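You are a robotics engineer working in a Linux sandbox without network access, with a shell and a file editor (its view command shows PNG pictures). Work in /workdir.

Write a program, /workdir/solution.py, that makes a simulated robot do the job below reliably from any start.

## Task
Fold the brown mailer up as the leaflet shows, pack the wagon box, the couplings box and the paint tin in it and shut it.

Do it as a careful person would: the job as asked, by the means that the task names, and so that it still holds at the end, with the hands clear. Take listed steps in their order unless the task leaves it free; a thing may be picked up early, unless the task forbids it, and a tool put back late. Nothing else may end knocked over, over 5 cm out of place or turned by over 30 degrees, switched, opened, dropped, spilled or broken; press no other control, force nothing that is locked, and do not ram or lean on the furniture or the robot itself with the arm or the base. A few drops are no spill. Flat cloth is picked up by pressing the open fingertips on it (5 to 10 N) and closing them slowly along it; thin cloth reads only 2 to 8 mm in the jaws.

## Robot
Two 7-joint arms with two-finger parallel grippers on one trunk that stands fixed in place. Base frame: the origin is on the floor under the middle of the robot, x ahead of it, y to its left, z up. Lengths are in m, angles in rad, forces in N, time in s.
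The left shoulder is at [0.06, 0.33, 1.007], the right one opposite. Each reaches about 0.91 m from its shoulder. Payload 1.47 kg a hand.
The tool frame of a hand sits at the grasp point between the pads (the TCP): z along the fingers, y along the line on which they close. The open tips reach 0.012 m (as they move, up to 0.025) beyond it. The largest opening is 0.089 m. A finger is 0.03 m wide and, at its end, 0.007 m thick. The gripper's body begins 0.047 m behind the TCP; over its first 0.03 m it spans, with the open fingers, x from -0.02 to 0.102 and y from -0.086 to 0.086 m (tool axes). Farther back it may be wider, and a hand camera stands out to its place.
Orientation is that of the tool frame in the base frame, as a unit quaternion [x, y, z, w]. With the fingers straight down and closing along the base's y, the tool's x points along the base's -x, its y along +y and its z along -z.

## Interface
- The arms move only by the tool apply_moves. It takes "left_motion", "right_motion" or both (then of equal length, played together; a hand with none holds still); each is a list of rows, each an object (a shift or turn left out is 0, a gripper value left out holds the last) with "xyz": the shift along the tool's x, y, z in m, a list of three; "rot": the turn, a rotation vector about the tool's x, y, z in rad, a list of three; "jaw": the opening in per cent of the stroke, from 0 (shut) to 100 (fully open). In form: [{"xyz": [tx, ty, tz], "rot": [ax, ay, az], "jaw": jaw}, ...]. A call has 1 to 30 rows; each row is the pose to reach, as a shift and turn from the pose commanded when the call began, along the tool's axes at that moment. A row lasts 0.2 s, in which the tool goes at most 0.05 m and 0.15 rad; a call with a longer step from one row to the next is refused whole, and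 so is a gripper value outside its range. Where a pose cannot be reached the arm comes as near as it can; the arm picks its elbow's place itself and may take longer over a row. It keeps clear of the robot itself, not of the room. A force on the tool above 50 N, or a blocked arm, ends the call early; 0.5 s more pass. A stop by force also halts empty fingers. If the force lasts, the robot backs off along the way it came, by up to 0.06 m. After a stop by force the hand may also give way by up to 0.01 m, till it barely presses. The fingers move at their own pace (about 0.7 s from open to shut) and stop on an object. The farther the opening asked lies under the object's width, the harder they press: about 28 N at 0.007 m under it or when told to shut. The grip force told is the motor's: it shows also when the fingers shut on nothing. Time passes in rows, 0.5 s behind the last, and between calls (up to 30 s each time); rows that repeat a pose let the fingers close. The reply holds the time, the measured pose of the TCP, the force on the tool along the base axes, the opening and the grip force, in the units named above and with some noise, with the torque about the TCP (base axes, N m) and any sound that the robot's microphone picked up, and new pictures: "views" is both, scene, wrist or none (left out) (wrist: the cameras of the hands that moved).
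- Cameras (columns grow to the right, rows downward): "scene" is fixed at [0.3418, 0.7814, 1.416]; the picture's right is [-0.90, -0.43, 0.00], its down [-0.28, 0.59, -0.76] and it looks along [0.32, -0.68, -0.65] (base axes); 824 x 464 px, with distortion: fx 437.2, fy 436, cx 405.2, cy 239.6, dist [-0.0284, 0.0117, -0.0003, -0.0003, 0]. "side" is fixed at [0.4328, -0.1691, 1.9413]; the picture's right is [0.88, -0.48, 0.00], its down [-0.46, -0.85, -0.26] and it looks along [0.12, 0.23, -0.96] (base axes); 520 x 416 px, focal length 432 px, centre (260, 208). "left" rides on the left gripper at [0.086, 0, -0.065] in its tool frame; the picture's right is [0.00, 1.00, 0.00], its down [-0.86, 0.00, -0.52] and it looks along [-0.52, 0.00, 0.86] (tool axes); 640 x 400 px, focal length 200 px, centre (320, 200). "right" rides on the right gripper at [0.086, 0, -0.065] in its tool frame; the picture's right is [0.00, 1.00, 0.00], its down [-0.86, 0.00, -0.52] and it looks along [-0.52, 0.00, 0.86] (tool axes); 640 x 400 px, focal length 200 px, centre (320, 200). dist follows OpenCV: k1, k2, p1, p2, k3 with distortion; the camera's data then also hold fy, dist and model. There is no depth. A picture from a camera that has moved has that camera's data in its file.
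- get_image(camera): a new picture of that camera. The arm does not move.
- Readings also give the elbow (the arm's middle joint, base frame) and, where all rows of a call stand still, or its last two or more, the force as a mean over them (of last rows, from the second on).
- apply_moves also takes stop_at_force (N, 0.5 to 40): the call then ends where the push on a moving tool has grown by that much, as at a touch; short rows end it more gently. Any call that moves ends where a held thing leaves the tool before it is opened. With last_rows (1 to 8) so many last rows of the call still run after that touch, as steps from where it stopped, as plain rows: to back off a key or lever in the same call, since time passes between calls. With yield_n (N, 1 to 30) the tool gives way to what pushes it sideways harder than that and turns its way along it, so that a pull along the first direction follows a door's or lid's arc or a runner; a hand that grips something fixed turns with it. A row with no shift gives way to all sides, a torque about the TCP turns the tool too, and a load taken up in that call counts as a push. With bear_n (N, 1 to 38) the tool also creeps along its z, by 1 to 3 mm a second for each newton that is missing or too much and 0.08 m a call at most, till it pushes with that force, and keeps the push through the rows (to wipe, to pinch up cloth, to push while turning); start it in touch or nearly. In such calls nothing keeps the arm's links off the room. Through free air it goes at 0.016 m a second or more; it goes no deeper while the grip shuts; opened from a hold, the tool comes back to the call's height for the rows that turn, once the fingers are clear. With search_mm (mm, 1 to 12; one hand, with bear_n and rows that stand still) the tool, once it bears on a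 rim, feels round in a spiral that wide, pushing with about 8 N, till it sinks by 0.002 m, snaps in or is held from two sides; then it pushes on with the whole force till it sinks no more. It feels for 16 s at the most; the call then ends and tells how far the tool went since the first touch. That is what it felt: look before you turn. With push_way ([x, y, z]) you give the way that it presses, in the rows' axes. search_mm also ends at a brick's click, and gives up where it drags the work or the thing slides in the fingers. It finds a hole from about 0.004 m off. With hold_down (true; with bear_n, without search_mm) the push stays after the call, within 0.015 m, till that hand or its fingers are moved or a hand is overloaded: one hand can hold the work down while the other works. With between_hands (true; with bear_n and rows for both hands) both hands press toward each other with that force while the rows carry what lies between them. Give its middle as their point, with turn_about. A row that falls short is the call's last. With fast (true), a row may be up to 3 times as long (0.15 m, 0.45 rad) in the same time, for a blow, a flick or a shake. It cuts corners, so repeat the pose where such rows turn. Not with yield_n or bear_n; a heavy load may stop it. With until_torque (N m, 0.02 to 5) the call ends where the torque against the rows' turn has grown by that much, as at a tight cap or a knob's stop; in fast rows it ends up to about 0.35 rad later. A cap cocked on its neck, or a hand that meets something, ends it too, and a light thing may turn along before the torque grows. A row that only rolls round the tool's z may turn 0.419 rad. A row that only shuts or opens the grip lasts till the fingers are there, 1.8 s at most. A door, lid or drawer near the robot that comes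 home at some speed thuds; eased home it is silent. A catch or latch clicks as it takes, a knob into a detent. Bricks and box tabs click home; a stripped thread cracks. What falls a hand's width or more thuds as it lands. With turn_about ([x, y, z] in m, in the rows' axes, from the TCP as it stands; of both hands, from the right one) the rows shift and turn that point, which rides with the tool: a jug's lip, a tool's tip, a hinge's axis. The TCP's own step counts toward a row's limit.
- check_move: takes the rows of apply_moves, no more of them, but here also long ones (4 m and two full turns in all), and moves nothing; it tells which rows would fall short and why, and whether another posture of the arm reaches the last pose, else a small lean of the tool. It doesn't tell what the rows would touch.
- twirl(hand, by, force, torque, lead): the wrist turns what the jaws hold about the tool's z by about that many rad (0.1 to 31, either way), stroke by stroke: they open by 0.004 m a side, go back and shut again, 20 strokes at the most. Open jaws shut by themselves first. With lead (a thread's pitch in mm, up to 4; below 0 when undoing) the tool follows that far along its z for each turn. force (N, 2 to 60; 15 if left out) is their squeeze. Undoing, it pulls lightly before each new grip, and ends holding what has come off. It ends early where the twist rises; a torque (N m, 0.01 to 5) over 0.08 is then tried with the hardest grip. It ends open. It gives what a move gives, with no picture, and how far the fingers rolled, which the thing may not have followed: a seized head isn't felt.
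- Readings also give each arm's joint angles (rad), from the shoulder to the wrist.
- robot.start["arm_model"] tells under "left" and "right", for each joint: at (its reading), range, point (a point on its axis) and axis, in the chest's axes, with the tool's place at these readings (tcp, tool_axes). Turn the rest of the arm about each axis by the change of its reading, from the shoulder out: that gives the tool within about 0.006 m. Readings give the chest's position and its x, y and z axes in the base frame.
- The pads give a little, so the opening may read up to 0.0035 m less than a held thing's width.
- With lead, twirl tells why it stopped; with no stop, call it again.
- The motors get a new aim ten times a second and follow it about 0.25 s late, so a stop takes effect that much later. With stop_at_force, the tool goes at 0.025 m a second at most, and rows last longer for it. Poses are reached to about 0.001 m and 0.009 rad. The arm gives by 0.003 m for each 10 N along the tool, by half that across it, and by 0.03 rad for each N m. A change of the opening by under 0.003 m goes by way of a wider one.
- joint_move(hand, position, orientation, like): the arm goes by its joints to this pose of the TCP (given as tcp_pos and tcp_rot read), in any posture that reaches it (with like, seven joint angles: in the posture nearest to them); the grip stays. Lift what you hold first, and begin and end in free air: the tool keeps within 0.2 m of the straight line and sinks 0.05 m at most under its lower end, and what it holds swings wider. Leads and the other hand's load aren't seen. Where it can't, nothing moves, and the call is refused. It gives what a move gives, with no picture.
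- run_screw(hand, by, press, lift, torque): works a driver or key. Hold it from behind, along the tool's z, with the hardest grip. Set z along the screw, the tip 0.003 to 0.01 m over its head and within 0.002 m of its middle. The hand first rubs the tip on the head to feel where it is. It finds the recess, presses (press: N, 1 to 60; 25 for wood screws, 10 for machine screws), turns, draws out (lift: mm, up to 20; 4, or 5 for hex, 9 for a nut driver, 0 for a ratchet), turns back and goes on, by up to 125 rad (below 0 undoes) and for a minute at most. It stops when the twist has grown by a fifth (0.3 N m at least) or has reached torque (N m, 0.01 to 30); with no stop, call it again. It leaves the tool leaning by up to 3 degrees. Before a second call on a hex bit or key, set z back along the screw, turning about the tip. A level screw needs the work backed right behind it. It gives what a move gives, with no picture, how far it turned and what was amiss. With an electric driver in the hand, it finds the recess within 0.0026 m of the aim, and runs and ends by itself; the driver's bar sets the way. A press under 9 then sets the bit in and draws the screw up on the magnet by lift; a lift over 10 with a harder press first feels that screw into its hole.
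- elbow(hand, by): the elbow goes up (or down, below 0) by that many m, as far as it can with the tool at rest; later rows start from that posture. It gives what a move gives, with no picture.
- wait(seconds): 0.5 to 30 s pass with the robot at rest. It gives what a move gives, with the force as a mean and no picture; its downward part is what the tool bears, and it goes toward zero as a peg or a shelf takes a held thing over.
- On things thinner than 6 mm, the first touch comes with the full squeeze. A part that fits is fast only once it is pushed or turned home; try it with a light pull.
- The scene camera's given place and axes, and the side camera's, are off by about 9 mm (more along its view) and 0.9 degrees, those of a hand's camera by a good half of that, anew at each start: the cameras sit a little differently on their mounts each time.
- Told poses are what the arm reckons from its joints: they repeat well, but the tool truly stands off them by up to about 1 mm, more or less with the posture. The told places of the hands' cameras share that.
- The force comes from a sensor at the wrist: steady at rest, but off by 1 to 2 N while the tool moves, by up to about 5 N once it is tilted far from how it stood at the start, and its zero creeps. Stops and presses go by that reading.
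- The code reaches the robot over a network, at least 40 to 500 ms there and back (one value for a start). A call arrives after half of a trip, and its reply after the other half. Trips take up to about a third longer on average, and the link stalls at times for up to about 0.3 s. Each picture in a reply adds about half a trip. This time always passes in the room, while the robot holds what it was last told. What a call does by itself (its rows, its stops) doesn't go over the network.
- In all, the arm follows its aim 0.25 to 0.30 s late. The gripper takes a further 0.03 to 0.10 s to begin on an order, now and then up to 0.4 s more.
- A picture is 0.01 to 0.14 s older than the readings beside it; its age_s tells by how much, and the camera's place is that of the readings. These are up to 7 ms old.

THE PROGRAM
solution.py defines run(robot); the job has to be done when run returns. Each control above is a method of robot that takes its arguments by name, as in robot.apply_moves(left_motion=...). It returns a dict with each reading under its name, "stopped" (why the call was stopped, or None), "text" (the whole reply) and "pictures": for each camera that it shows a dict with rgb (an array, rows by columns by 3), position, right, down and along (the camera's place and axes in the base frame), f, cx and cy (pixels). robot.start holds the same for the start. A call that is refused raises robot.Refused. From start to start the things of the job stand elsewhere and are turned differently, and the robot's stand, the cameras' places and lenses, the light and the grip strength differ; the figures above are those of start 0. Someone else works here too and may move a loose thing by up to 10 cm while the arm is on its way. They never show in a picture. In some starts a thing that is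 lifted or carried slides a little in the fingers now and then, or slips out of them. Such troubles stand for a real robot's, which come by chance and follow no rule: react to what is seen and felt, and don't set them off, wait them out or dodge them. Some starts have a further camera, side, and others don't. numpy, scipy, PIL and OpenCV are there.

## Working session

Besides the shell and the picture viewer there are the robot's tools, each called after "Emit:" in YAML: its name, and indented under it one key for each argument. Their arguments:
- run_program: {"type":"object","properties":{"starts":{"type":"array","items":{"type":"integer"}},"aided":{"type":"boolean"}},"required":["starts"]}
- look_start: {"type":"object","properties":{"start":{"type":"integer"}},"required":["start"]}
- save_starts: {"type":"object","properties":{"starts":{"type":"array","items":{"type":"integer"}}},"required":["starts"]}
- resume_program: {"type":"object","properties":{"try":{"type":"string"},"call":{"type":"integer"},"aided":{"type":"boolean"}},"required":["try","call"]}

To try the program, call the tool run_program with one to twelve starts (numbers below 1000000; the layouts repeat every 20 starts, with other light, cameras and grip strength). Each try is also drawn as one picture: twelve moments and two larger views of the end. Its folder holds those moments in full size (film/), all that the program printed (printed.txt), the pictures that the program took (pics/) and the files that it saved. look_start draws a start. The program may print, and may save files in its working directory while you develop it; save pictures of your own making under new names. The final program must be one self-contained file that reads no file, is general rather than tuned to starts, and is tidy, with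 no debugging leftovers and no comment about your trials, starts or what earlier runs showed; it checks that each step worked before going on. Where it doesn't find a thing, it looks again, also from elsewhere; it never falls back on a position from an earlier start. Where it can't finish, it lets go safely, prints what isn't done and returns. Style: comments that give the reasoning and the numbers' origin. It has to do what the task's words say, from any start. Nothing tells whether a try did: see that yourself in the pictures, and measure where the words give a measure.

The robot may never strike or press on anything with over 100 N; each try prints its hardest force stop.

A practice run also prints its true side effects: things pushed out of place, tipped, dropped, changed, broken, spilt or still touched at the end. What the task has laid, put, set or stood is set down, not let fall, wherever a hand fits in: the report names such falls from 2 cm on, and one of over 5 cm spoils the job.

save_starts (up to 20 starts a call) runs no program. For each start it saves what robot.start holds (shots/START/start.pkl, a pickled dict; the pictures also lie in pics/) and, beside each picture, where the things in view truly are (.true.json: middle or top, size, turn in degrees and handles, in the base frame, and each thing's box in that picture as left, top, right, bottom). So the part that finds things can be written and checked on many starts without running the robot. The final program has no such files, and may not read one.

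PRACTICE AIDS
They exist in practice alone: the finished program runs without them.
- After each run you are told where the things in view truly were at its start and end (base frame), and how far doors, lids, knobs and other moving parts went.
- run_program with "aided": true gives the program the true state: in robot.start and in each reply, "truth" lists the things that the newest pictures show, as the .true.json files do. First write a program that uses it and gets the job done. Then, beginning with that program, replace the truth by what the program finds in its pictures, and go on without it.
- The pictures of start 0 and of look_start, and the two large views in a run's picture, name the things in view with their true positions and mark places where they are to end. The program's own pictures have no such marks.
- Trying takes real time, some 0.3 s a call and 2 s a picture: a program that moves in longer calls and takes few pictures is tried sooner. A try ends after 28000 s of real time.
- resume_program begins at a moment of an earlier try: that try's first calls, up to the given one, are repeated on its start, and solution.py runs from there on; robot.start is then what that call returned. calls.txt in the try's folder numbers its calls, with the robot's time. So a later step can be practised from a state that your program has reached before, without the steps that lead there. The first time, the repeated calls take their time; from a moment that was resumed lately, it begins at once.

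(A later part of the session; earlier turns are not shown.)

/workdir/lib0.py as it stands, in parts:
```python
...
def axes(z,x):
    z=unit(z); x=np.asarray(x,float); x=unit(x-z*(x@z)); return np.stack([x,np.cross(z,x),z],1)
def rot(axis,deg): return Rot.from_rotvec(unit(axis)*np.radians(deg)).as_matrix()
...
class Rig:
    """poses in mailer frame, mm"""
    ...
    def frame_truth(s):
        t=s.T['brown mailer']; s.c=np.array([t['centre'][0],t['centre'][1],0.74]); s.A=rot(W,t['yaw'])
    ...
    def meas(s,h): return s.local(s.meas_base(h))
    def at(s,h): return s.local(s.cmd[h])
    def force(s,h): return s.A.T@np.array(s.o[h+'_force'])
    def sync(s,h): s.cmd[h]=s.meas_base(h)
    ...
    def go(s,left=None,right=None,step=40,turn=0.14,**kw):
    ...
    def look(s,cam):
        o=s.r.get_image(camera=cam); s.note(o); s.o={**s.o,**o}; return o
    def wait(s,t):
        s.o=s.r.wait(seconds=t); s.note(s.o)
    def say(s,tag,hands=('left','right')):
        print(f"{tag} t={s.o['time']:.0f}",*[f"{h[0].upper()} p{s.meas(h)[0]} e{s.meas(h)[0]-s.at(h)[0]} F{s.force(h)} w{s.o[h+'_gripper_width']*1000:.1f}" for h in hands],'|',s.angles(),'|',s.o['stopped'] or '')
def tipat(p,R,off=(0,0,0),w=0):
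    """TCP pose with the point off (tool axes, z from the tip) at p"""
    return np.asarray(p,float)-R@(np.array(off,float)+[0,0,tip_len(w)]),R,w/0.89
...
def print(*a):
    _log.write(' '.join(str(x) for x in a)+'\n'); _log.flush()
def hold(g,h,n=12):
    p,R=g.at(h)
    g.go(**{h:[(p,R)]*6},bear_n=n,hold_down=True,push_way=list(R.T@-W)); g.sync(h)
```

```bash
cd /workdir; d=$(ls -d runs/* | tail -1); ls $d; sed -E 's/ [a-z]+=-?0\b//g' $d/log.txt
```

```text
calls.txt
film
film.png
log.txt
pics
printed.txt
solution.py
hold t=8 L p[-62.2 -19.5  26.4] e[0. 0. 0.] F[-4.3 -3.6 16.5] w0.0 R p[  58.3 -140.8   32.8] e[-0.1 -0.8 -0.1] F[ 0.2 -0.3 -0.1] w0.0 | M[ 1. -0.  1.] -64.0 0 | 
chest axes: [[1.0, 0.0, 0.0003], [0.0, 1.0, 0.0], [-0.0003, 0.0, 1.0]]
table t=10 L p[-62.2 -19.4  26.5] e[0.  0.1 0.1] F[-3.1 -2.4 13. ] w0.0 R p[  58.1 -140.8   24.2] e[0. 0. 0.] F[-0.3 -0.1 -0.3] w0.0 | M[ 1. -0.  1.] -64.0 0 | stopped in row 11 (right hand): the force on the tool changed by as much as was asked; the commanded pose now lies on the row's line, as far along as the tool got
up t=11 L p[-62.2 -19.3  26.4] e[0.1 0.2 0. ] F[-4.3 -3.5 16.8] w0.0 R p[  58.1 -140.7   24.3] e[ 0.   0.1 -0.2] F[-0.4 -0.3 -0.2] w0.0 | M[ 1. -0.  1.] -64.0 0 | 
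edge t=14 L p[-62.  -19.   26.4] e[0.2 0.4 0. ] F[-1.7 -3.5 15.5] w0.0 R p[  58.7 -131.5   24.6] e[0. 0. 0.] F[-0.1 -0.3 -0.3] w0.0 | M[1. 0. 1.] -64.0 0 | stopped in row 12 (right hand): the force on the tool changed by as much as was asked; the commanded pose now lies on the row's line, as far along as the tool got
press t=15 L p[-62.2 -18.9  26.3] e[ 0.1  0.6 -0.1] F[-1.4 -2.8 14.7] w0.0 R p[  58.5 -130.9   24.3] e[-0.1 -1.4 -0.3] F[ 0.3 -2.4  0.3] w0.0 | M[1. 0. 1.] -64.0 0 | 
a3 t=16 L p[-62.1 -18.7  26.3] e[ 0.2  0.8 -0.1] F[-1.2 -2.7 14.6] w0.0 R p[  58.2 -130.5   27.3] e[-0.5 -1.1 -0.5] F[ 0.4 -2.4 -0.4] w0.0 | fw=2 M[0. 1. 1.] -64.0 0 | 
a6 t=18 L p[-62.  -18.5  26.3] e[ 0.3  1.  -0.1] F[-0.8 -2.3 14.2] w0.0 R p[  58.7 -129.6   30.7] e[ 0.1 -0.4 -0.3] F[-0.1 -0.3 -0.4] w0.0 | fw=1 M[1. 2. 1.] -64.0 0 | 
a10 t=19 L p[-62.  -18.5  26.3] e[ 0.3  1.  -0.1] F[-0.9 -2.1 14.1] w0.0 R p[  58.2 -128.5   34.6] e[-0.4  0.1 -0.6] F[-0.3 -0.1 -0.6] w0.0 | fw=1 M[1. 2. 1.] -64.0 0 | 
a15 t=21 L p[-62.  -18.5  26.3] e[ 0.3  1.  -0.1] F[-0.9 -2.2 14.3] w0.0 R p[  58.6 -127.4   40.1] e[-0.1  0.1 -0.3] F[-0.5 -0.1 -0.3] w0.0 | fw=1 M[1. 2. 1.] -64.0 0 | 
a20 t=22 L p[-61.9 -18.4  26.3] e[ 0.3  1.1 -0.1] F[-0.8 -2.3 14.3] w0.0 R p[  58.4 -126.1   45.5] e[-0.2 -0.2  0. ] F[-0.  -0.1 -0.2] w0.0 | fw=1 M[1. 2. 1.] -64.0 0 | 
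a30 t=24 L p[-61.9 -18.4  26.3] e[ 0.3  1.1 -0.1] F[-0.6 -2.2 14.2] w0.0 R p[  58.3 -121.4   54.9] e[-0.4 -0.1 -0.2] F[-0.2  0.2 -0.3] w0.0 | fw=1 M[1. 2. 1.] -64.0 0 | 
a45 t=26 L p[-61.9 -18.4  26.3] e[ 0.3  1.1 -0.1] F[-0.7 -2.  14.3] w0.0 R p[  58.1 -112.    68.1] e[-0.6 -0.3  0.4] F[-0.3 -0.1 -0.1] w0.0 | fw=1 M[1. 2. 1.] -64.0 0 | 
a60 t=28 L p[-61.9 -18.2  26.4] e[0.4 1.3 0. ] F[-0.7 -2.  14.2] w0.0 R p[ 59.  -99.4  69.4] e[ 0.3 -0.4 -0.2] F[-0.4 -0.2  0. ] w0.0 | fw=1 M[1. 2. 1.] -64.0 0 | 
a75 t=30 L p[-61.9 -18.2  26.4] e[0.4 1.3 0. ] F[-0.5 -2.  13.9] w0.0 R p[ 58.8 -84.8  70.1] e[ 0.1 -0.5  0.5] F[-0.3  0.  -0.2] w0.0 | fw=1 M[1. 2. 1.] -64.0 0 | 
a90 t=32 L p[-61.9 -18.2  26.4] e[0.4 1.3 0. ] F[-0.7 -2.  14.1] w0.0 R p[ 58.7 -69.1  69.7] e[ 0.1 -0.6  0.1] F[-0.5 -0.1 -0.3] w0.0 | fw=1 M[1. 2. 1.] -64.0 0 | 
back t=36 L p[-61.7 -18.2  26.5] e[0.5 1.3 0.1] F[-2.  -0.7 11.6] w0.0 R p[  58.3 -128.4   69.6] e[-0.3  0.2  0. ] F[-0.1  0.5 -0.2] w0.0 | fw=1 M[1. 2. 1.] -64.0 0 | 
3s t=40 L p[-61.6 -18.2  26.4] e[0.6 1.3 0. ] F[-2.7 -1.7 14.6] w0.0 R p[  58.3 -128.7   69.6] e[-0.4 -0.1  0. ] F[-0.2 -0.  -0.1] w0.0 | fw=1 M[1. 2. 1.] -64.0 0 | 
20s t=60 L p[-61.5 -18.1  26.4] e[0.8 1.4 0. ] F[ 0.3 -0.8 13.6] w0.0 R p[  58.3 -128.6   69.6] e[-0.3 -0.1  0. ] F[-0.1  0.  -0.2] w0.0 | fw=1 M[2. 1. 1.] -64.0 0 | 
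```

```bash
cd /workdir; cat > lg <<'E'
#!/bin/bash
d=$(ls -d runs/* | tail -${1:-1} | head -1); echo $d; sed -E 's/ [a-z]+=-?0\b//g; s/: the force on the tool changed.*//; s/ w0.0//g; s/\[ +/[/g; s/  +/ /g' $d/log.txt
E
chmod +x lg
cat > exp.py <<'E'
def run(robot):
    g=Rig(robot); g.frame_truth()
    RL=rot(V,-20)@axes(-W,-V)
    RR=rot(V,20)@axes(-W,-V)
    g.go(left=[tipat((-55,10,120),RL),tipat((-55,10,10),RL)],right=[tipat((50,-140,120),RR),tipat((50,-140,10),RR)])
    g.go(left=[tipat((-55,10,-2),RL)],stop_at_force=3,step=2); 
    hold(g,'left',20); g.say('hold')
    g.go(right=[tipat((50,-140,-4),RR)],stop_at_force=2,step=1); g.say('table')
    p,R=g.at('right')
    g.go(right=[(p+[0,14,0],R)],stop_at_force=3,step=1,views='both'); g.say('edge')
    p,R=g.at('right')
    g.go(right=[(p,R)]*5+[(p+[0,0,12],R)],step=2,bear_n=8,push_way=list(R.T@V)); g.sync('right'); g.say('press')
    for k in range(3):
        q,R=g.at('right')
        g.go(right=[(q+[0,3,4],R)]*3,step=3); g.say(f'k{k}')
    q,R=g.at('right')
    g.go(right=[(q+[0,-15,0],R),(p+[0,-5,5],R)],step=5); g.say('rel')
    for d in [10,20,30,40,50,60,70,80]:
        g.go(right=[(p+[0,d,min(10+d,30)],R)]*3,step=5); g.say(f'd{d}',['right'])
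    q,R=g.at('right')
    g.go(right=[(q+[0,-70,0],R)],step=10,views='both'); g.say('back')
    g.wait(3); g.say('3s')
    g.wait(20); g.say('20s')
E
cat lib0.py exp.py > solution.py
```

```text
(no output)
```

Emit:
run_program:
  starts: [4]
  aided: true

```text
start 4: the program ran to its end; ended at 60 s after 21 calls; force stops 0; side effects: mailer is still touched; picture: runs/006_start4/film.png
truly, at the start (base frame, m): brown mailer middle [0.45, 0.115, 0.741], turned -64.0 degrees; wagon box middle [0.698, -0.181, 0.761], turned -59.0 degrees; brown mailer inside top [0.453, 0.116, 0.743], turned -64.0 degrees; couplings box middle [0.632, -0.226, 0.756], turned -70.0 degrees; paint tin middle [0.556, -0.243, 0.761], turned -63.0 degrees; brown mailer left outer wall middle [0.395, 0.226, 0.741], turned to -0.0 degrees (shut 90.0, open 0.0); brown mailer left back ear middle [0.476, 0.255, 0.741], turned to 0.0 degrees (shut 90.0, open 0.0); brown mailer left wall top middle [0.381, 0.257, 0.741], turned to 0.0 degrees (shut 90.0, open 0.0); brown mailer back wall middle [0.528, 0.153, 0.741], turned to -0.0 degrees (shut 90.0, open 0.0); brown mailer left front ear middle [0.322, 0.181, 0.741], turned to -0.0 degrees (shut 90.0, open 0.0); brown mailer front wall middle [0.372, 0.077, 0.741], turned to 0.0 degrees (shut 90.0, open 0.0); brown mailer left inner wall middle [0.366, 0.287, 0.741], turned to 0.0 degrees (shut 90.0, open 0.0); brown mailer left lid wing middle [0.56, 0.284, 0.741], turned to 0.0 degrees (shut 90.0, open 0.0); brown mailer lid middle [0.605, 0.19, 0.741], turned to -0.0 degrees (shut 90.0, open 0.0); brown mailer right outer wall middle [0.504, 0.003, 0.741], turned to -0.0 degrees (shut 90.0, open 0.0);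 brown mailer right back ear middle [0.577, 0.049, 0.741], turned to 0.0 degrees (shut 90.0, open 0.0)
truly, at the end (base frame, m): brown mailer middle [0.455, 0.115, 0.741], turned -63.0 degrees; wagon box middle [0.698, -0.181, 0.761], turned -59.0 degrees; brown mailer inside top [0.459, 0.117, 0.743], turned -63.0 degrees; couplings box middle [0.632, -0.226, 0.756], turned -70.0 degrees; paint tin middle [0.556, -0.243, 0.761], turned -63.0 degrees; brown mailer left outer wall middle [0.398, 0.225, 0.742], turned to 0.0 degrees (shut 90.0, open 0.0); brown mailer front wall middle [0.378, 0.075, 0.742], turned to 0.4 degrees (shut 90.0, open 0.0); brown mailer right front ear middle [0.432, -0.027, 0.742], turned to 0.0 degrees (shut 90.0, open 0.0); brown mailer left back ear middle [0.478, 0.256, 0.742], turned to 0.0 degrees (shut 90.0, open 0.0); brown mailer left wall top middle [0.383, 0.255, 0.742], turned to -0.0 degrees (shut 90.0, open 0.0); brown mailer back wall middle [0.533, 0.155, 0.741], turned to 0.0 degrees (shut 90.0, open 0.0); brown mailer left front ear middle [0.326, 0.178, 0.742], turned to 0.0 degrees (shut 90.0, open 0.0); brown mailer left inner wall middle [0.367, 0.285, 0.742], turned to -0.0 degrees (shut 90.0, open 0.0); brown mailer right outer wall middle [0.512, 0.005, 0.741], turned to 0.0 degrees (shut 90.0, open 0.0); brown mailer left lid wing middle [0.561, 0.287, 0.741], turned to 0.0 degrees (shut 90.0, open 0.0); brown mailer lid middle [0.608, 0.194, 0.742], turned to -0.0 degrees (shut 90.0, open 0.0)
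truly, parts that move: brown mailer left outer wall turns from 90 (shut) to 0 (open) degrees: -0 at the start, -0 to -0 on the way, 0 at the end; brown mailer left back ear turns from 90 (shut) to 0 (open) degrees: 0 at the start, 0 to 0 on the way, 0 at the end; brown mailer left wall top turns from 90 (shut) to 0 (open) degrees: 0 at the start, 0 to 0 on the way, -0 at the end; brown mailer back wall turns from 90 (shut) to 0 (open) degrees: -0 at the start, -0 to -0 on the way, 0 at the end; brown mailer left front ear turns from 90 (shut) to 0 (open) degrees: -0 at the start, -0 to -0 on the way, 0 at the end; brown mailer front wall turns from 90 (shut) to 0 (open) degrees: 0 at the start, 0 to 0.4 on the way, 0.4 at the end; brown mailer left inner wall turns from 90 (shut) to 0 (open) degrees: 0 at the start, 0 to 0 on the way, -0 at the end; brown mailer left lid wing turns from 90 (shut) to 0 (open) degrees: 0 at the start, 0 to 0 on the way, 0 at the end
```

```bash
cd /workdir; ./lg
```

```text
runs/006_start4
hold t=8 L p[-62.8 10.3 26.4] e[0. 0. 0.] F[-5.4 -5.2 19.3] R p[58.4 -140.5 32.8] e[0.1 -0.5 -0.1] F[0.3 -0.3 -0.3] | M[1. -0. 1.] -64.0 0 | 
table t=10 L p[-62.6 10.5 26.4] e[0.2 0.2 0. ] F[-4.7 -4.4 19. ] R p[58.2 -141. 24.2] e[0. 0. 0.] F[-0.3 -0.1 -0.3] | M[1. -0. 1.] -64.0 0 | stopped in row 10 (right hand)
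edge t=12 L p[-62.6 10.6 26.4] e[0.3 0.3 0. ] F[-4.7 -4.4 18.9] R p[58.4 -138.1 24.3] e[0. 0. 0.] F[0.1 -0.3 -0.1] | M[1. -0. 1.] -64.0 0 | stopped in row 5 (right hand)
press t=15 L p[-61.4 12.9 26.1] e[1.4 2.7 -0.3] F[-2.4 -1.2 20.2] R p[58.7 -121.7 36.2] e[0. 0. 0.] F[-0.4 0.6 -0.1] | M[2. 4. 1.] -63.0 0 | 
k0 t=16 L p[-61.4 12.9 26.1] e[1.4 2.7 -0.3] F[-2.4 -1.1 20.4] R p[59.3 -118.9 39.8] e[0.6 -0.3 -0.4] F[-0.3 0. -0.4] | M[2. 4. 1.] -63.0 0 | 
k1 t=18 L p[-61.4 12.9 26.1] e[1.4 2.7 -0.3] F[-2.4 -1.3 20.5] R p[58.5 -116. 44.2] e[-0.2 -0.3 0. ] F[0. -0.1 -0.2] | M[2. 4. 1.] -63.0 0 | 
k2 t=19 L p[-61.4 12.9 26.1] e[1.5 2.6 -0.3] F[-2.4 -1.4 20.5] R p[58.7 -113.2 48.9] e[0. -0.5 0.7] F[-0.4 -0.1 -0.6] | M[2. 4. 1.] -63.0 0 | 
rel t=21 L p[-61.3 13. 26.1] e[1.5 2.7 -0.3] F[-2.4 -1.7 20.7] R p[58.2 -144. 29.5] e[-0.2 -0.9 0.2] F[-0.1 -0.2 -0.2] | M[2. 4. 1.] -63.0 0 | 
d10 t=23 R p[58.3 -128.4 44.1] e[-0.1 -0.3 -0.2] F[0. -0.2 -0.1] | M[2. 4. 1.] -63.0 0 | 
d20 t=25 R p[58.1 -118.7 54.5] e[-0.3 -0.6 0.2] F[-0.4 -0.1 -0.1] | M[2. 4. 1.] -63.0 0 | 
d30 t=26 R p[58.3 -108.6 53.8] e[-0.1 -0.5 -0.5] F[-0.4 -0. 0. ] | M[2. 4. 1.] -63.0 0 | 
d40 t=28 R p[58.4 -98.4 54.2] e[0. -0.3 -0.1] F[-0.3 -0.1 0.1] | M[2. 4. 1.] -63.0 0 | 
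d50 t=29 R p[58.2 -88.3 54.4] e[-0.2 -0.3 0.1] F[-0.2 -0.2 -0.4] | M[2. 4. 1.] -63.0 0 | 
d60 t=31 R p[58.2 -78.1 54.2] e[-0.1 -0.1 -0.1] F[-0.2 -0.2 0. ] | M[2. 4. 1.] -63.0 0 | 
d70 t=32 R p[57.8 -68.5 54.6] e[-0.6 -0.4 0.3] F[-0.4 -0.1 -0.4] | M[2. 4. 1.] -63.0 0 | 
d80 t=34 R p[58.5 -58.8 54.4] e[0.1 -0.7 0.1] F[0.1 -0.3 -0.4] | M[2. 4. 1.] -63.0 0 | 
back t=36 L p[-61.2 13. 26.1] e[1.7 2.7 -0.3] F[-2.1 -1.2 20.1] R p[59.2 -128.2 53.9] e[0.8 -0.2 -0.4] F[-0.1 0.4 -0.6] | M[2. 4. 1.] -63.0 0 | 
3s t=39 L p[-61.2 13. 26.1] e[1.7 2.7 -0.3] F[-2.1 -1.2 20.1] R p[59. -128.1 53.8] e[0.6 -0.1 -0.5] F[-0.1 0. -0.3] | M[2. 4. 1.] -63.0 0 | 
20s t=60 L p[-61. 13.1 26.1] e[1.8 2.8 -0.3] F[-1.8 -1.1 19.9] R p[59. -128.1 53.8] e[0.6 -0.1 -0.5] F[0.1 0.3 -0.3] | M[2. 4. 1.] -63.0 0 | 
```

```bash
cd /workdir; cat > exp.py <<'E'
def run(robot):
    g=Rig(robot); g.frame_truth()
    RL=rot(V,-20)@axes(-W,-V)
    RR=rot(V,20)@axes(-W,-V)
    g.go(left=[tipat((-55,10,120),RL),tipat((-55,10,10),RL)],right=[tipat((50,-140,120),RR),tipat((50,-140,10),RR)])
    g.go(left=[tipat((-55,10,-2),RL)],stop_at_force=3,step=2); 
    hold(g,'left',20); g.say('hold')
    g.go(right=[tipat((50,-140,-4),RR)],stop_at_force=2,step=1); g.say('table')
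    p,R=g.at('right'); p[1]=-132.5; p[2]+=0.5
    g.go(right=[(p+[0,-3,0.3],R),(p,R)],step=2); g.say('edge')
    for d in (2,4,6):
        g.go(right=[(p+[0,d,0],R)]*3,step=1); g.say(f'press{d}')
    for d,z in [(6,2),(6.3,4),(7,8),(8,12),(10,17),(13,23)]:
        g.go(right=[(p+[0,d,z],R)]*2,step=1); g.say(f'z{z}')
    q,R=g.at('right')
    g.go(right=[(q+[0,-15,0],R),(p+[0,-3,2],R)],step=5); g.say('rel')
    for d in [10,20,30,40,50,60,70,80]:
        g.go(right=[(p+[0,d,min(d,30)],R)]*3,step=5); g.say(f'd{d}',['right'])
    q,R=g.at('right')
    g.go(right=[(q+[0,-70,0],R)],step=10,views='both'); g.say('back',[])
    g.wait(3); g.say('3s',[])
    g.wait(20); g.say('20s',[])
E
cat lib0.py exp.py > solution.py
```

```text
(no output)
```

Emit:
run_program:
  starts: [4]
  aided: true

```text
start 4: the program ran to its end; ended at 68 s after 26 calls; force stops 0; side effects: mailer is still touched; picture: runs/007_start4/film.png
truly, at the start (base frame, m): brown mailer middle [0.45, 0.115, 0.741], turned -64.0 degrees; wagon box middle [0.698, -0.181, 0.761], turned -59.0 degrees; brown mailer inside top [0.453, 0.116, 0.743], turned -64.0 degrees; couplings box middle [0.632, -0.226, 0.756], turned -70.0 degrees; paint tin middle [0.556, -0.243, 0.761], turned -63.0 degrees; brown mailer left outer wall middle [0.395, 0.226, 0.741], turned to -0.0 degrees (shut 90.0, open 0.0); brown mailer left back ear middle [0.476, 0.255, 0.741], turned to 0.0 degrees (shut 90.0, open 0.0); brown mailer left wall top middle [0.381, 0.257, 0.741], turned to 0.0 degrees (shut 90.0, open 0.0); brown mailer back wall middle [0.528, 0.153, 0.741], turned to -0.0 degrees (shut 90.0, open 0.0); brown mailer left front ear middle [0.322, 0.181, 0.741], turned to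 -0.0 degrees (shut 90.0, open 0.0); brown mailer front wall middle [0.372, 0.077, 0.741], turned to 0.0 degrees (shut 90.0, open 0.0); brown mailer left inner wall middle [0.366, 0.287, 0.741], turned to 0.0 degrees (shut 90.0, open 0.0); brown mailer left lid wing middle [0.56, 0.284, 0.741], turned to 0.0 degrees (shut 90.0, open 0.0); brown mailer lid middle [0.605, 0.19, 0.741], turned to -0.0 degrees (shut 90.0, open 0.0); brown mailer right outer wall middle [0.504, 0.003, 0.741], turned to -0.0 degrees (shut 90.0, open 0.0); brown mailer right back ear middle [0.577, 0.049, 0.741], turned to 0.0 degrees (shut 90.0, open 0.0)
truly, at the end (base frame, m): brown mailer middle [0.454, 0.115, 0.741], turned -63.0 degrees; wagon box middle [0.698, -0.181, 0.761], turned -59.0 degrees; brown mailer inside top [0.458, 0.116, 0.743], turned -63.0 degrees; couplings box middle [0.632, -0.226, 0.756], turned -70.0 degrees; paint tin middle [0.556, -0.243, 0.761], turned -63.0 degrees; brown mailer left outer wall middle [0.398, 0.225, 0.742], turned to 0.0 degrees (shut 90.0, open 0.0); brown mailer front wall middle [0.377, 0.075, 0.742], turned to 0.5 degrees (shut 90.0, open 0.0); brown mailer right front ear middle [0.43, -0.027, 0.742], turned to 0.0 degrees (shut 90.0, open 0.0); brown mailer left back ear middle [0.479, 0.256, 0.742], turned to 0.0 degrees (shut 90.0, open 0.0); brown mailer left wall top middle [0.383, 0.255, 0.742], turned to -0.0 degrees (shut 90.0, open 0.0); brown mailer back wall middle [0.532, 0.154, 0.741], turned to 0.0 degrees (shut 90.0, open 0.0); brown mailer left front ear middle [0.326, 0.178, 0.742], turned to 0.0 degrees (shut 90.0, open 0.0); brown mailer left inner wall middle [0.368, 0.285, 0.742], turned to -0.0 degrees (shut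 90.0, open 0.0); brown mailer right outer wall middle [0.51, 0.004, 0.742], turned to 0.0 degrees (shut 90.0, open 0.0); brown mailer left lid wing middle [0.561, 0.286, 0.741], turned to 0.0 degrees (shut 90.0, open 0.0); brown mailer right wall top middle [0.526, -0.026, 0.742], turned to -0.0 degrees (shut 90.0, open 0.0)
truly, parts that move: brown mailer left outer wall turns from 90 (shut) to 0 (open) degrees: -0 at the start, -0 to -0 on the way, 0 at the end; brown mailer left back ear turns from 90 (shut) to 0 (open) degrees: 0 at the start, 0 to 0 on the way, 0 at the end; brown mailer left wall top turns from 90 (shut) to 0 (open) degrees: 0 at the start, 0 to 0 on the way, -0 at the end; brown mailer back wall turns from 90 (shut) to 0 (open) degrees: -0 at the start, -0 to -0 on the way, 0 at the end; brown mailer left front ear turns from 90 (shut) to 0 (open) degrees: -0 at the start, -0 to -0 on the way, 0 at the end; brown mailer front wall turns from 90 (shut) to 0 (open) degrees: 0 at the start, 0 to 4.9 on the way, 0.5 at the end; brown mailer left inner wall turns from 90 (shut) to 0 (open) degrees: 0 at the start, 0 to 0 on the way, -0 at the end; brown mailer left lid wing turns from 90 (shut) to 0 (open) degrees: 0 at the start, 0 to 0 on the way, 0 at the end
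```

```bash
cd /workdir; ./lg
```

```text
runs/007_start4
hold t=8 L p[-62.8 10.3 26.4] e[0. 0. 0.] F[-5.4 -5.2 19.3] R p[58.4 -140.5 32.8] e[0.1 -0.5 -0.1] F[0.3 -0.3 -0.3] | M[1. -0. 1.] -64.0 0 | 
table t=10 L p[-62.6 10.5 26.4] e[0.2 0.2 0. ] F[-4.7 -4.4 19. ] R p[58.2 -141. 24.2] e[0. 0. 0.] F[-0.3 -0.1 -0.3] | M[1. -0. 1.] -64.0 0 | stopped in row 10 (right hand)
edge t=12 L p[-62.6 10.6 26.4] e[0.3 0.3 0. ] F[-5.5 -4.6 21.3] R p[58.2 -131.8 24.9] e[0. 0.7 0.2] F[0.2 -0.4 -0.1] | M[1. 0. 1.] -64.0 0 | 
press2 t=13 L p[-62.4 10.7 26.4] e[0.4 0.4 0. ] F[-5. -3.9 20.9] R p[58.3 -131.6 24.8] e[0.1 -1.1 0.1] F[1.3 -3.4 0.6] | M[1. 0. 1.] -64.0 0 | 
press4 t=15 L p[-62.2 11.1 26.3] e[0.6 0.8 -0.1] F[-3.9 -3. 19.8] R p[58.9 -130.3 24.6] e[0.7 -1.8 -0.1] F[1. -3.5 0.3] | M[2. 1. 1.] -64.0 0 | 
press6 t=16 L p[-62.2 11.6 26.4] e[0.7 1.3 0. ] F[-3.3 -2. 18.7] R p[58.8 -129. 24.3] e[0.6 -2.5 -0.4] F[2.1 -5.8 1.8] | M[1. 3. 1.] -64.0 0 | 
z2 t=18 L p[-62.1 11.7 26.4] e[0.7 1.4 0. ] F[-3.2 -1.9 18.8] R p[58.9 -128.8 25. ] e[0.7 -2.3 -1.7] F[2. -5. -0.7] | fw=1 M[1. 3. 1.] -64.0 0 | 
z4 t=19 L p[-62.1 11.9 26.4] e[0.8 1.6 0. ] F[-3. -1.8 18.7] R p[59.1 -128.5 26.6] e[1. -2.3 -2.1] F[1.7 -4.5 -1.2] | fw=2 M[1. 3. 1.] -63.0 0 | 
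z8 t=21 L p[-61.8 12.2 26.3] e[1.1 1.9 -0.1] F[-3. -2. 19.1] R p[58.6 -127.6 30.7] e[0.4 -2.1 -2. ] F[0.7 -3.3 -1.5] | fw=5 M[2. 4. 1.] -63.0 0 | 
z12 t=23 L p[-61.7 12.4 26.3] e[1.1 2.1 -0.1] F[-2.6 -1.7 18.8] R p[59. -123.9 36.6] e[0.9 0.6 -0.1] F[-0. -0.3 -0.4] | M[2. 4. 1.] -63.0 0 | 
z17 t=25 L p[-61.6 12.4 26.3] e[1.2 2.1 -0.1] F[-2.7 -1.7 18.8] R p[58.4 -122.1 41.7] e[0.2 0.4 0. ] F[-0.5 -0.2 -0.4] | M[2. 4. 1.] -63.0 0 | 
z23 t=27 L p[-61.6 12.4 26.3] e[1.2 2.1 -0.1] F[-2.5 -2. 18.7] R p[58.7 -119.6 47.2] e[0.5 -0.1 -0.5] F[-0.4 -0.2 -0.5] | M[2. 4. 1.] -63.0 0 | 
rel t=29 L p[-61.6 12.5 26.3] e[1.3 2.2 -0.1] F[-2.8 -2. 19.1] R p[58.3 -135.3 26.6] e[0.1 0.2 -0.1] F[-0.4 -0.6 -0.2] | M[2. 4. 1.] -63.0 0 | 
d10 t=31 R p[58.1 -121.8 34.4] e[-0.1 0.7 -0.3] F[-0.2 -0. 0. ] | M[2. 4. 1.] -63.0 0 | 
d20 t=32 R p[58.1 -112.4 45. ] e[-0.1 0.1 0.3] F[-0.6 -0.1 -0.4] | M[2. 4. 1.] -63.0 0 | 
d30 t=34 R p[58.3 -102.2 54.7] e[0.1 0.3 0. ] F[-0.2 -0.4 -0.2] | M[2. 4. 1.] -63.0 0 | 
d40 t=36 R p[58.6 -92.4 54.6] e[0.4 0.1 -0.1] F[-0.3 0.1 -0.3] | M[2. 4. 1.] -63.0 0 | 
d50 t=37 R p[58.3 -81.7 54.7] e[0.1 0.8 0. ] F[-0.1 -0.2 -0.5] | M[2. 4. 1.] -63.0 0 | 
d60 t=38 R p[58.3 -71.7 54.6] e[0.1 0.8 -0.1] F[-0.7 -0.2 -0.3] | M[2. 4. 1.] -63.0 0 | 
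d70 t=40 R p[58.2 -62.1 54.5] e[-0. 0.4 -0.2] F[-0.4 -0.1 -0.4] | M[2. 4. 1.] -63.0 0 | 
d80 t=42 R p[58.7 -52.2 54.6] e[0.5 0.3 -0.1] F[-0.3 -0.2 -0.6] | M[2. 4. 1.] -63.0 0 | 
back t=44 | M[2. 4. 1.] -63.0 0 | 
3s t=47 | M[2. 4. 1.] -63.0 0 | 
20s t=68 | M[2. 4. 1.] -63.0 0 | 
```

```bash
cd /workdir; cat > exp.py <<'E'
def run(robot):
    g=Rig(robot); g.frame_truth()
    RL=rot(V,-25)@axes(-W,U)
    RR=rot(V,25)@axes(-W,-V)
    RL=rot(V,-20)@axes(-W,-U)
    g.go(left=[tipat((-40,10,150),axes(-W,-V),w=60),tipat((-40,10,150),axes(-W,U),w=60),tipat((-40,10,150),axes(-W,V),w=60),tipat((-40,10,120),RL,w=60),tipat((-40,10,15),RL,w=60)])
    g.go(right=[tipat((30,-140,120),RR),tipat((30,-140,10),RR)])
    g.go(left=[tipat((-40,10,-2),RL,w=60)],stop_at_force=3,step=2); 
    hold(g,'left',20); g.say('hold')
    g.go(right=[tipat((30,-140,-4),RR)],stop_at_force=2,step=1); g.say('table')
    p,R=g.at('right'); p[1]=-132.5; p[2]+=0.5
    g.go(right=[(p+[0,-3,0.3],R),(p+[0,4,0],R)],step=2); g.say('edge')
    q,R=g.at('right')
    g.go(right=[(q,R)]*4+[(q+[0,0,18],R)],step=1.5,bear_n=8,push_way=list(R.T@V)); g.sync('right'); g.say('press')
    for d in [20,30,40,50,60]:
        g.go(right=[(p+[0,d,25],R)]*3,step=5); g.say(f'd{d}',['right'])
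        g.go(right=[(p+[0,d-25,25],R)]*3,step=10); g.say(f'   rel',[])
    q,R=g.at('right')
    g.go(right=[(q+[0,-20,0],R)],step=10,views='both'); g.say('back',[])
    g.wait(3); g.say('3s',[])
    g.wait(20); g.say('20s',[])
E
cat lib0.py exp.py > solution.py
```

```text
(no output)
```

Emit:
run_program:
  starts: [4]
  aided: true

```text
start 4: the program ran to its end; ended at 70 s after 21 calls; force stops 0; side effects: mailer is still touched; picture: runs/008_start4/film.png
truly, at the start (base frame, m): brown mailer middle [0.45, 0.115, 0.741], turned -64.0 degrees; wagon box middle [0.698, -0.181, 0.761], turned -59.0 degrees; brown mailer inside top [0.453, 0.116, 0.743], turned -64.0 degrees; couplings box middle [0.632, -0.226, 0.756], turned -70.0 degrees; paint tin middle [0.556, -0.243, 0.761], turned -63.0 degrees; brown mailer left outer wall middle [0.395, 0.226, 0.741], turned to -0.0 degrees (shut 90.0, open 0.0); brown mailer left back ear middle [0.476, 0.255, 0.741], turned to 0.0 degrees (shut 90.0, open 0.0); brown mailer left wall top middle [0.381, 0.257, 0.741], turned to 0.0 degrees (shut 90.0, open 0.0); brown mailer back wall middle [0.528, 0.153, 0.741], turned to -0.0 degrees (shut 90.0, open 0.0); brown mailer left front ear middle [0.322, 0.181, 0.741], turned to -0.0 degrees (shut 90.0, open 0.0); brown mailer front wall middle [0.372, 0.077, 0.741], turned to 0.0 degrees (shut 90.0, open 0.0); brown mailer left inner wall middle [0.366, 0.287, 0.741], turned to 0.0 degrees (shut 90.0, open 0.0); brown mailer left lid wing middle [0.56, 0.284, 0.741], turned to 0.0 degrees (shut 90.0, open 0.0); brown mailer lid middle [0.605, 0.19, 0.741], turned to -0.0 degrees (shut 90.0, open 0.0); brown mailer right outer wall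 middle [0.504, 0.003, 0.741], turned to -0.0 degrees (shut 90.0, open 0.0); brown mailer right back ear middle [0.577, 0.049, 0.741], turned to 0.0 degrees (shut 90.0, open 0.0)
truly, at the end (base frame, m): brown mailer middle [0.455, 0.116, 0.741], turned -63.0 degrees; wagon box middle [0.698, -0.181, 0.761], turned -59.0 degrees; brown mailer inside top [0.459, 0.118, 0.743], turned -63.0 degrees; couplings box middle [0.632, -0.226, 0.756], turned -70.0 degrees; paint tin middle [0.556, -0.243, 0.761], turned -63.0 degrees; brown mailer front wall middle [0.378, 0.077, 0.742], turned to 0.6 degrees (shut 90.0, open 0.0); brown mailer left outer wall middle [0.399, 0.227, 0.742], turned to 0.1 degrees (shut 90.0, open 0.0); brown mailer back wall middle [0.533, 0.156, 0.741], turned to 0.0 degrees (shut 90.0, open 0.0); brown mailer right front ear middle [0.431, -0.025, 0.742], turned to 0.0 degrees (shut 90.0, open 0.0); brown mailer left back ear middle [0.479, 0.258, 0.742], turned to 0.0 degrees (shut 90.0, open 0.0); brown mailer left wall top middle [0.383, 0.257, 0.742], turned to -0.0 degrees (shut 90.0, open 0.0); brown mailer left front ear middle [0.327, 0.179, 0.742], turned to 0.0 degrees (shut 90.0, open 0.0); brown mailer left inner wall middle [0.368, 0.286, 0.742], turned to -0.0 degrees (shut 90.0, open 0.0); brown mailer right outer wall middle [0.512, 0.006, 0.742], turned to 0.1 degrees (shut 90.0, open 0.0); brown mailer lid middle [0.609, 0.195, 0.742], turned to -0.0 degrees (shut 90.0, open 0.0); brown mailer left lid wing middle [0.562, 0.288, 0.742], turned to 0.0 degrees (shut 90.0, open 0.0)
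truly, parts that move: brown mailer left outer wall turns from 90 (shut) to 0 (open) degrees: -0 at the start, -0 to 0.1 on the way, 0.1 at the end; brown mailer left back ear turns from 90 (shut) to 0 (open) degrees: 0 at the start, 0 to 0 on the way, 0 at the end; brown mailer left wall top turns from 90 (shut) to 0 (open) degrees: 0 at the start, 0 to 0 on the way, -0 at the end; brown mailer back wall turns from 90 (shut) to 0 (open) degrees: -0 at the start, -0 to -0 on the way, 0 at the end; brown mailer left front ear turns from 90 (shut) to 0 (open) degrees: -0 at the start, -0 to -0 on the way, 0 at the end; brown mailer front wall turns from 90 (shut) to 0 (open) degrees: 0 at the start, 0 to 0.6 on the way, 0.6 at the end; brown mailer left inner wall turns from 90 (shut) to 0 (open) degrees: 0 at the start, 0 to 0 on the way, -0 at the end; brown mailer left lid wing turns from 90 (shut) to 0 (open) degrees: 0 at the start, 0 to 0 on the way, 0 at the end
```

```bash
cd /workdir; ./lg
```

```text
runs/008_start4
hold t=17 L p[-46.6 11.3 25.9] e[0. 0. 0.] F[-4.2 -3.8 20.9] w64.0 R p[40.3 -141. 32.5] e[-0. -1. 0.4] F[-0.3 -0.2 -0.3] | M[0. 0. 1.] -64.0 0 | 
table t=20 L p[-46.5 11.3 25.9] e[0. 0.1 0. ] F[-4.2 -3.6 20.8] w64.0 R p[40.8 -141.1 23.8] e[0. 0. 0.] F[-0.4 -0. -0.1] | M[0. 0. 1.] -64.0 0 | stopped in row 11 (right hand)
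edge t=22 L p[-46.4 11.8 26.3] e[0.1 0.5 0.4] F[-2.9 -2.6 19.4] w63.7 R p[40.7 -130.2 23.9] e[-0.1 -1.7 -0.4] F[1.5 -5.3 1.5] | M[0. 1. 1.] -64.0 0 | 
press t=25 L p[-45.8 12.6 25.6] e[0.7 1.3 -0.3] F[-2. -1. 19.2] w64.0 R p[40.6 -108.2 42. ] e[0. 0. 0.] F[-0. -0.3 -0.2] | fw=1 M[1. 5. 1.] -63.0 0 | 
d20 t=27 R p[40.8 -112.7 49.5] e[0. -0.2 0.2] F[-0.7 -0.5 -0.4] | fw=1 M[1. 5. 1.] -63.0 0 | 
 rel t=28 | fw=1 M[1. 5. 1.] -63.0 0 | 
d30 t=31 R p[40.4 -102.6 49.1] e[-0.4 -0.1 -0.2] F[-0.4 -0.3 -0.2] | fw=1 M[1. 5. 1.] -63.0 0 | 
 rel t=32 | fw=1 M[1. 5. 1.] -63.0 0 | 
d40 t=35 R p[40.2 -92.9 49.8] e[-0.6 -0.4 0.5] F[0.1 -0. -0.5] | fw=1 M[1. 5. 1.] -63.0 0 | 
 rel t=37 | fw=1 M[1. 5. 1.] -63.0 0 | 
d50 t=39 R p[40.9 -82.7 49.7] e[0.1 -0.2 0.4] F[-0.3 -0.2 -0.2] | fw=1 M[1. 5. 1.] -63.0 0 | 
 rel t=41 | fw=1 M[1. 5. 1.] -63.0 0 | 
d60 t=43 R p[40.3 -72.8 48.9] e[-0.5 -0.3 -0.4] F[-0.6 0.1 -0.7] | fw=1 M[1. 5. 1.] -63.0 0 | 
 rel t=45 | fw=1 M[1. 5. 1.] -63.0 0 | 
back t=46 | fw=1 M[1. 5. 1.] -63.0 0 | 
3s t=49 | fw=1 M[1. 5. 1.] -63.0 0 | 
20s t=70 | fw=1 M[1. 5. 1.] -63.0 0 | 
```

```bash
cd /workdir; cat > exp.py <<'E'
def run(robot):
    g=Rig(robot); g.c=np.array([0.42,-0.17,0.74]); g.A=rot(W,-90)
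    R0=axes(-W,-V)
    for ax,a in [(V,0),(V,10),(V,20),(V,35),(V,50),(V,0),(U,5),(U,10),(U,20),(U,35),(U,50)]:
        R=rot(ax,a)@R0
        if ax is U: R=rot(U,-a)@R0 if 0 else rot(V,a)@axes(-W,-U)
        g.go(right=[tipat((0,0,40),R)])
        h=(15 if ax is U else 6)*np.sin(np.radians(a))
        g.go(right=[tipat((0,0,h+3),R)],step=10)
        g.go(right=[tipat((0,0,-6),R)],step=0.5,stop_at_force=4)
        p,Q=g.meas('right'); print('thick' if ax is V else 'wide',a,np.round(np.degrees(np.arccos(-Q[2,2])),1),np.round(p[2],2),g.force('right'))
        g.go(right=[tipat((0,0,40),R)])
    # close-ups of the right fingers with the left camera
    g.c=np.array([0.42,0.0,0.74])
    RL=rot(V,-55)@axes(-W,-U)
    g.go(left=[tipat((-100,0,250),axes(-W,-V),w=89),tipat((-100,0,250),axes(-W,U),w=89),tipat((-100,0,250),axes(-W,V),w=89),tipat((-100,0,250),RL,w=89)])
    g.go(right=[tipat((60,0,190),axes(-W,-V))]); 
    g.go(right=[tipat((10,0,170),axes(-W,-V))]); g.look('left')
    g.go(right=[tipat((30,0,170),axes(-W,V*0.001-U)@rot(W,0))],) if 0 else None
    g.go(right=[tipat((10,0,170),axes(-W,-V),w=40)]); g.look('left')
    g.look('scene')
E
cat lib0.py exp.py > solution.py
```

```text
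(no output)
```

Emit:
run_program:
  starts: [18]
  aided: true

```text
start 18: the program ran to its end; ended at 82 s after 52 calls; force stops 0; side effects: none; picture: runs/009_start18/film.png
truly, at the start (base frame, m): brown mailer middle [0.548, 0.24, 0.741], turned -66.0 degrees; wagon box middle [0.561, -0.235, 0.761], turned 109.0 degrees; brown mailer inside top [0.552, 0.242, 0.743], turned -66.0 degrees; couplings box middle [0.636, -0.205, 0.756], turned 98.0 degrees; paint tin middle [0.713, -0.205, 0.761], turned 105.0 degrees; brown mailer front wall middle [0.469, 0.204, 0.741], turned to 0.0 degrees (shut 90.0, open 0.0); brown mailer left front ear middle [0.423, 0.309, 0.741], turned to -0.0 degrees (shut 90.0, open 0.0); brown mailer right front ear middle [0.518, 0.1, 0.741], turned to -0.0 degrees (shut 90.0, open 0.0); brown mailer left outer wall middle [0.497, 0.353, 0.741], turned to -0.0 degrees (shut 90.0, open 0.0); brown mailer right outer wall middle [0.6, 0.127, 0.741], turned to -0.0 degrees (shut 90.0, open 0.0); goods board middle [0.633, -0.216, 0.743], turned 105.0 degrees; brown mailer left wall top middle [0.483, 0.384, 0.741], turned to 0.0 degrees (shut 90.0, open 0.0); brown mailer back wall middle [0.628, 0.276, 0.741], turned to -0.0 degrees (shut 90.0, open 0.0); brown mailer right wall top middle [0.614, 0.096, 0.741], turned to 0.0 degrees (shut 90.0, open 0.0); brown mailer left inner wall middle [0.469, 0.414, 0.741], turned to 0.0 degrees (shut 90.0, open 0.0); brown mailer right inner wall middle [0.627, 0.066, 0.741], turned to 0.0 degrees (shut 90.0, open 0.0)
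truly, at the end (base frame, m): brown mailer middle [0.548, 0.24, 0.741], turned -66.0 degrees; wagon box middle [0.561, -0.235, 0.761], turned 109.0 degrees; brown mailer inside top [0.552, 0.242, 0.743], turned -66.0 degrees; couplings box middle [0.636, -0.205, 0.756], turned 98.0 degrees; paint tin middle [0.713, -0.205, 0.761], turned 105.0 degrees; brown mailer right front ear middle [0.518, 0.1, 0.741], turned to -0.0 degrees (shut 90.0, open 0.0); brown mailer front wall middle [0.469, 0.204, 0.741], turned to 0.0 degrees (shut 90.0, open 0.0); brown mailer right wall top middle [0.614, 0.096, 0.741], turned to 0.0 degrees (shut 90.0, open 0.0); brown mailer right inner wall middle [0.627, 0.066, 0.741], turned to 0.0 degrees (shut 90.0, open 0.0); brown mailer right outer wall middle [0.6, 0.127, 0.741], turned to -0.0 degrees (shut 90.0, open 0.0); brown mailer left front ear middle [0.423, 0.309, 0.741], turned to -0.0 degrees (shut 90.0, open 0.0); goods board middle [0.633, -0.216, 0.743], turned 105.0 degrees; brown mailer left outer wall middle [0.497, 0.353, 0.741], turned to -0.0 degrees (shut 90.0, open 0.0); brown mailer right back ear middle [0.674, 0.171, 0.741], turned to 0.0 degrees (shut 90.0, open 0.0); brown mailer back wall middle [0.628, 0.276, 0.741], turned to -0.0 degrees (shut 90.0, open 0.0); brown mailer left wall top middle [0.483, 0.384, 0.741], turned to 0.0 degrees (shut 90.0, open 0.0)
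truly, parts that move: brown mailer front wall turns from 90 (shut) to 0 (open) degrees: 0 at the start, 0 to 0 on the way, 0 at the end; brown mailer left front ear turns from 90 (shut) to 0 (open) degrees: -0 at the start, -0 to -0 on the way, -0 at the end; brown mailer right front ear turns from 90 (shut) to 0 (open) degrees: -0 at the start, -0 to -0 on the way, -0 at the end; brown mailer left outer wall turns from 90 (shut) to 0 (open) degrees: -0 at the start, -0 to -0 on the way, -0 at the end; brown mailer right outer wall turns from 90 (shut) to 0 (open) degrees: -0 at the start, -0 to -0 on the way, -0 at the end; brown mailer left wall top turns from 90 (shut) to 0 (open) degrees: 0 at the start, 0 to 0 on the way, 0 at the end; brown mailer back wall turns from 90 (shut) to 0 (open) degrees: -0 at the start, -0 to -0 on the way, -0 at the end; brown mailer right wall top turns from 90 (shut) to 0 (open) degrees: 0 at the start, 0 to 0 on the way, 0 at the end
```

```bash
cd /workdir; ./lg; ls $(ls -d runs/* | tail -1)/pics
```

```text
runs/009_start18
thick 0 0.1 24.5 [0.7 0.3 1.2]
thick 10 10.0 24.8 [0.1 -0. 0.8]
thick 20 20.0 24.5 [0.6 0.6 0.2]
thick 35 35.3 22.7 [0.6 0.4 -0.3]
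thick 50 49.9 20.6 [0.9 0.4 -0.3]
thick 0 0.3 24.4 [0.2 0.4 0.3]
wide 5 5.2 25.6 [0.6 0.3 0.1]
wide 10 9.6 26.6 [0.1 0.2 0.4]
wide 20 20.3 27.8 [0.8 0.8 -0.3]
wide 35 35.0 28.6 [0.9 0.5 0. ]
wide 50 50.1 27.0 [0.6 0.3 0. ]
000_left.json
000_left.png
000_right.json
000_right.png
000_scene.json
000_scene.png
000_side.json
000_side.png
062_left.json
062_left.png
064_left.json
064_left.png
065_scene.json
065_scene.png
```

```bash
cd /workdir; python3 - <<'E'
from PIL import Image
import numpy as np
d='runs/009_start18/pics/'
W=Image.new('RGB',(1400,700))
for i,n in enumerate(['062','064']):
    im=Image.open(d+n+'_left.png').rotate(180).crop((200,40,440,280)).resize((700,700),Image.LANCZOS)
    a=(np.array(im)/255.)**0.5*255
    W.paste(Image.fromarray(a.astype(np.uint8)),(700*i,0))
W.save('pics/t.png')
for nm,data in (('thick',[(10,24.8),(20,24.5),(35.3,22.7),(49.9,20.6)]),('wide',[(5.2,25.6),(9.6,26.6),(20.3,27.8),(35,28.6),(50.1,27.0)])):
    print(nm,[round((h-24.45*np.cos(np.radians(a)))/np.sin(np.radians(a)),1) for a,h in data])
E
```

```text
thick [np.float64(4.2), np.float64(4.5), np.float64(4.8), np.float64(6.3)]
wide [np.float64(13.8), np.float64(14.9), np.float64(14.0), np.float64(14.9), np.float64(14.8)]
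```

View /workdir/pics/t.png

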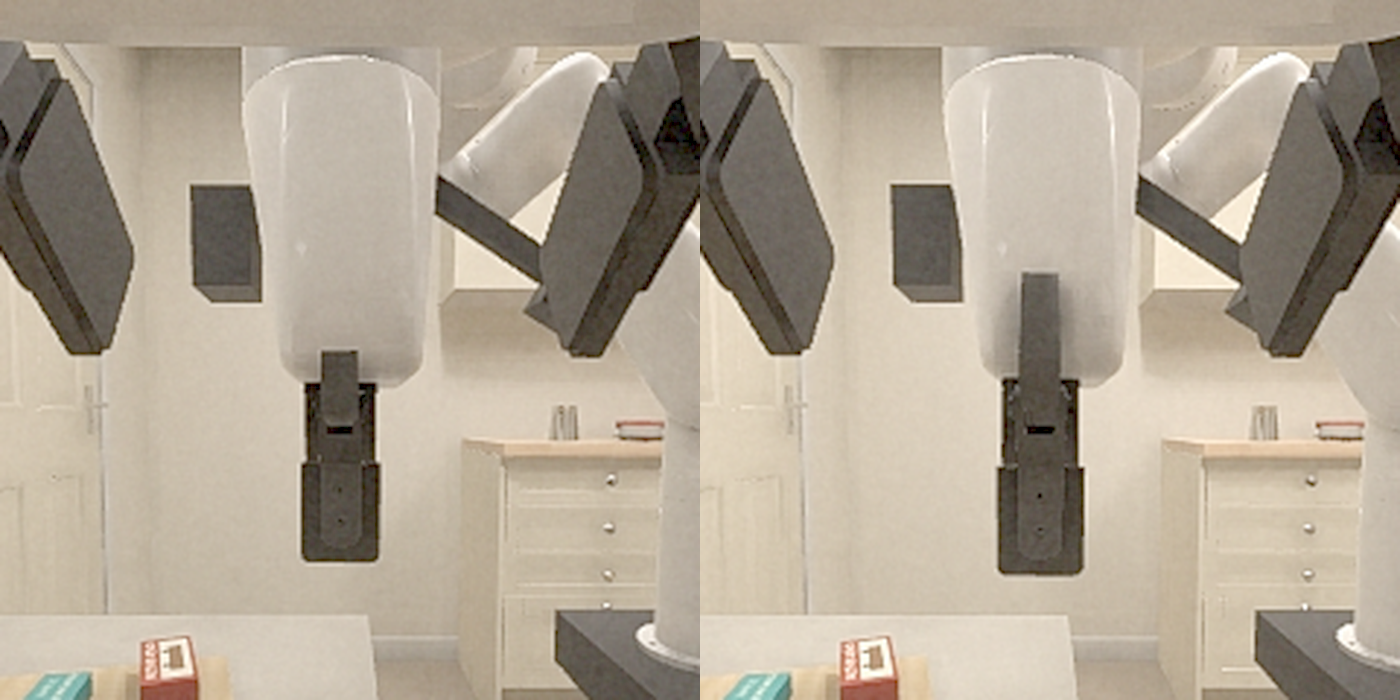

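```bash
cd /workdir
cat > exp.py <<'E'
def pad(p,R,w,side=1):
    return tipat(p,R,(0,side*(w/2+0.3),0),w)
def run(robot):
    g=Rig(robot); g.frame_truth()
    RL=rot(V,-35)@axes(-W,-V)
    R0=axes(-W,U)   # y = z x x = -V : +y finger is the front one
    RR=rot(U,8)@R0
    g.go(left=[tipat((5,30,120),RL),tipat((5,30,12),RL)],right=[pad((30,-125,180),axes(-W,-V),89),pad((30,-125,180),RR,89)])
    g.go(left=[tipat((5,30,-2),RL)],stop_at_force=3,step=2); 
    hold(g,'left',20); g.say('hold')
    g.go(right=[pad((30,-125,6),RR,89)])
    g.go(right=[pad((30,-125,-4),RR,89)],stop_at_force=3,step=1); g.say('table')
    dz=g.at('right')[0][2]-pad((30,-125,0),RR,89)[0][2]; print(dz)
    P=lambda v,z,a=8,w=89: pad((30,v,z+dz),rot(U,a)@R0,w)
    g.go(right=[P(-120,0.7),P(-114,0.5)],step=2); g.say('edge')
    for v,z in [(-112,0.5),(-112,3),(-112,6),(-111,10),(-109,15),(-105,18),(-95,18)]:
        g.go(right=[P(v,z)]*2,step=1.5); g.say(f'{v},{z}')
    for v,w in [(-85,75),(-75,60),(-65,45),(-55,35)]:
        g.go(right=[P(v,20,8,w)]*3,step=5); g.say(f'v{v}',['right'])
        g.go(right=[P(v-25,20,8,w+25)]*3,step=10); g.say(f'   rel',[])
    g.look('scene')
    g.wait(3); g.say('3s',[])
    g.wait(20); g.say('20s',[])
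E
sed -i 's/w+25/min(89,w+25)/' exp.py; cat lib0.py exp.py > solution.py
```

```text
(no output)
```

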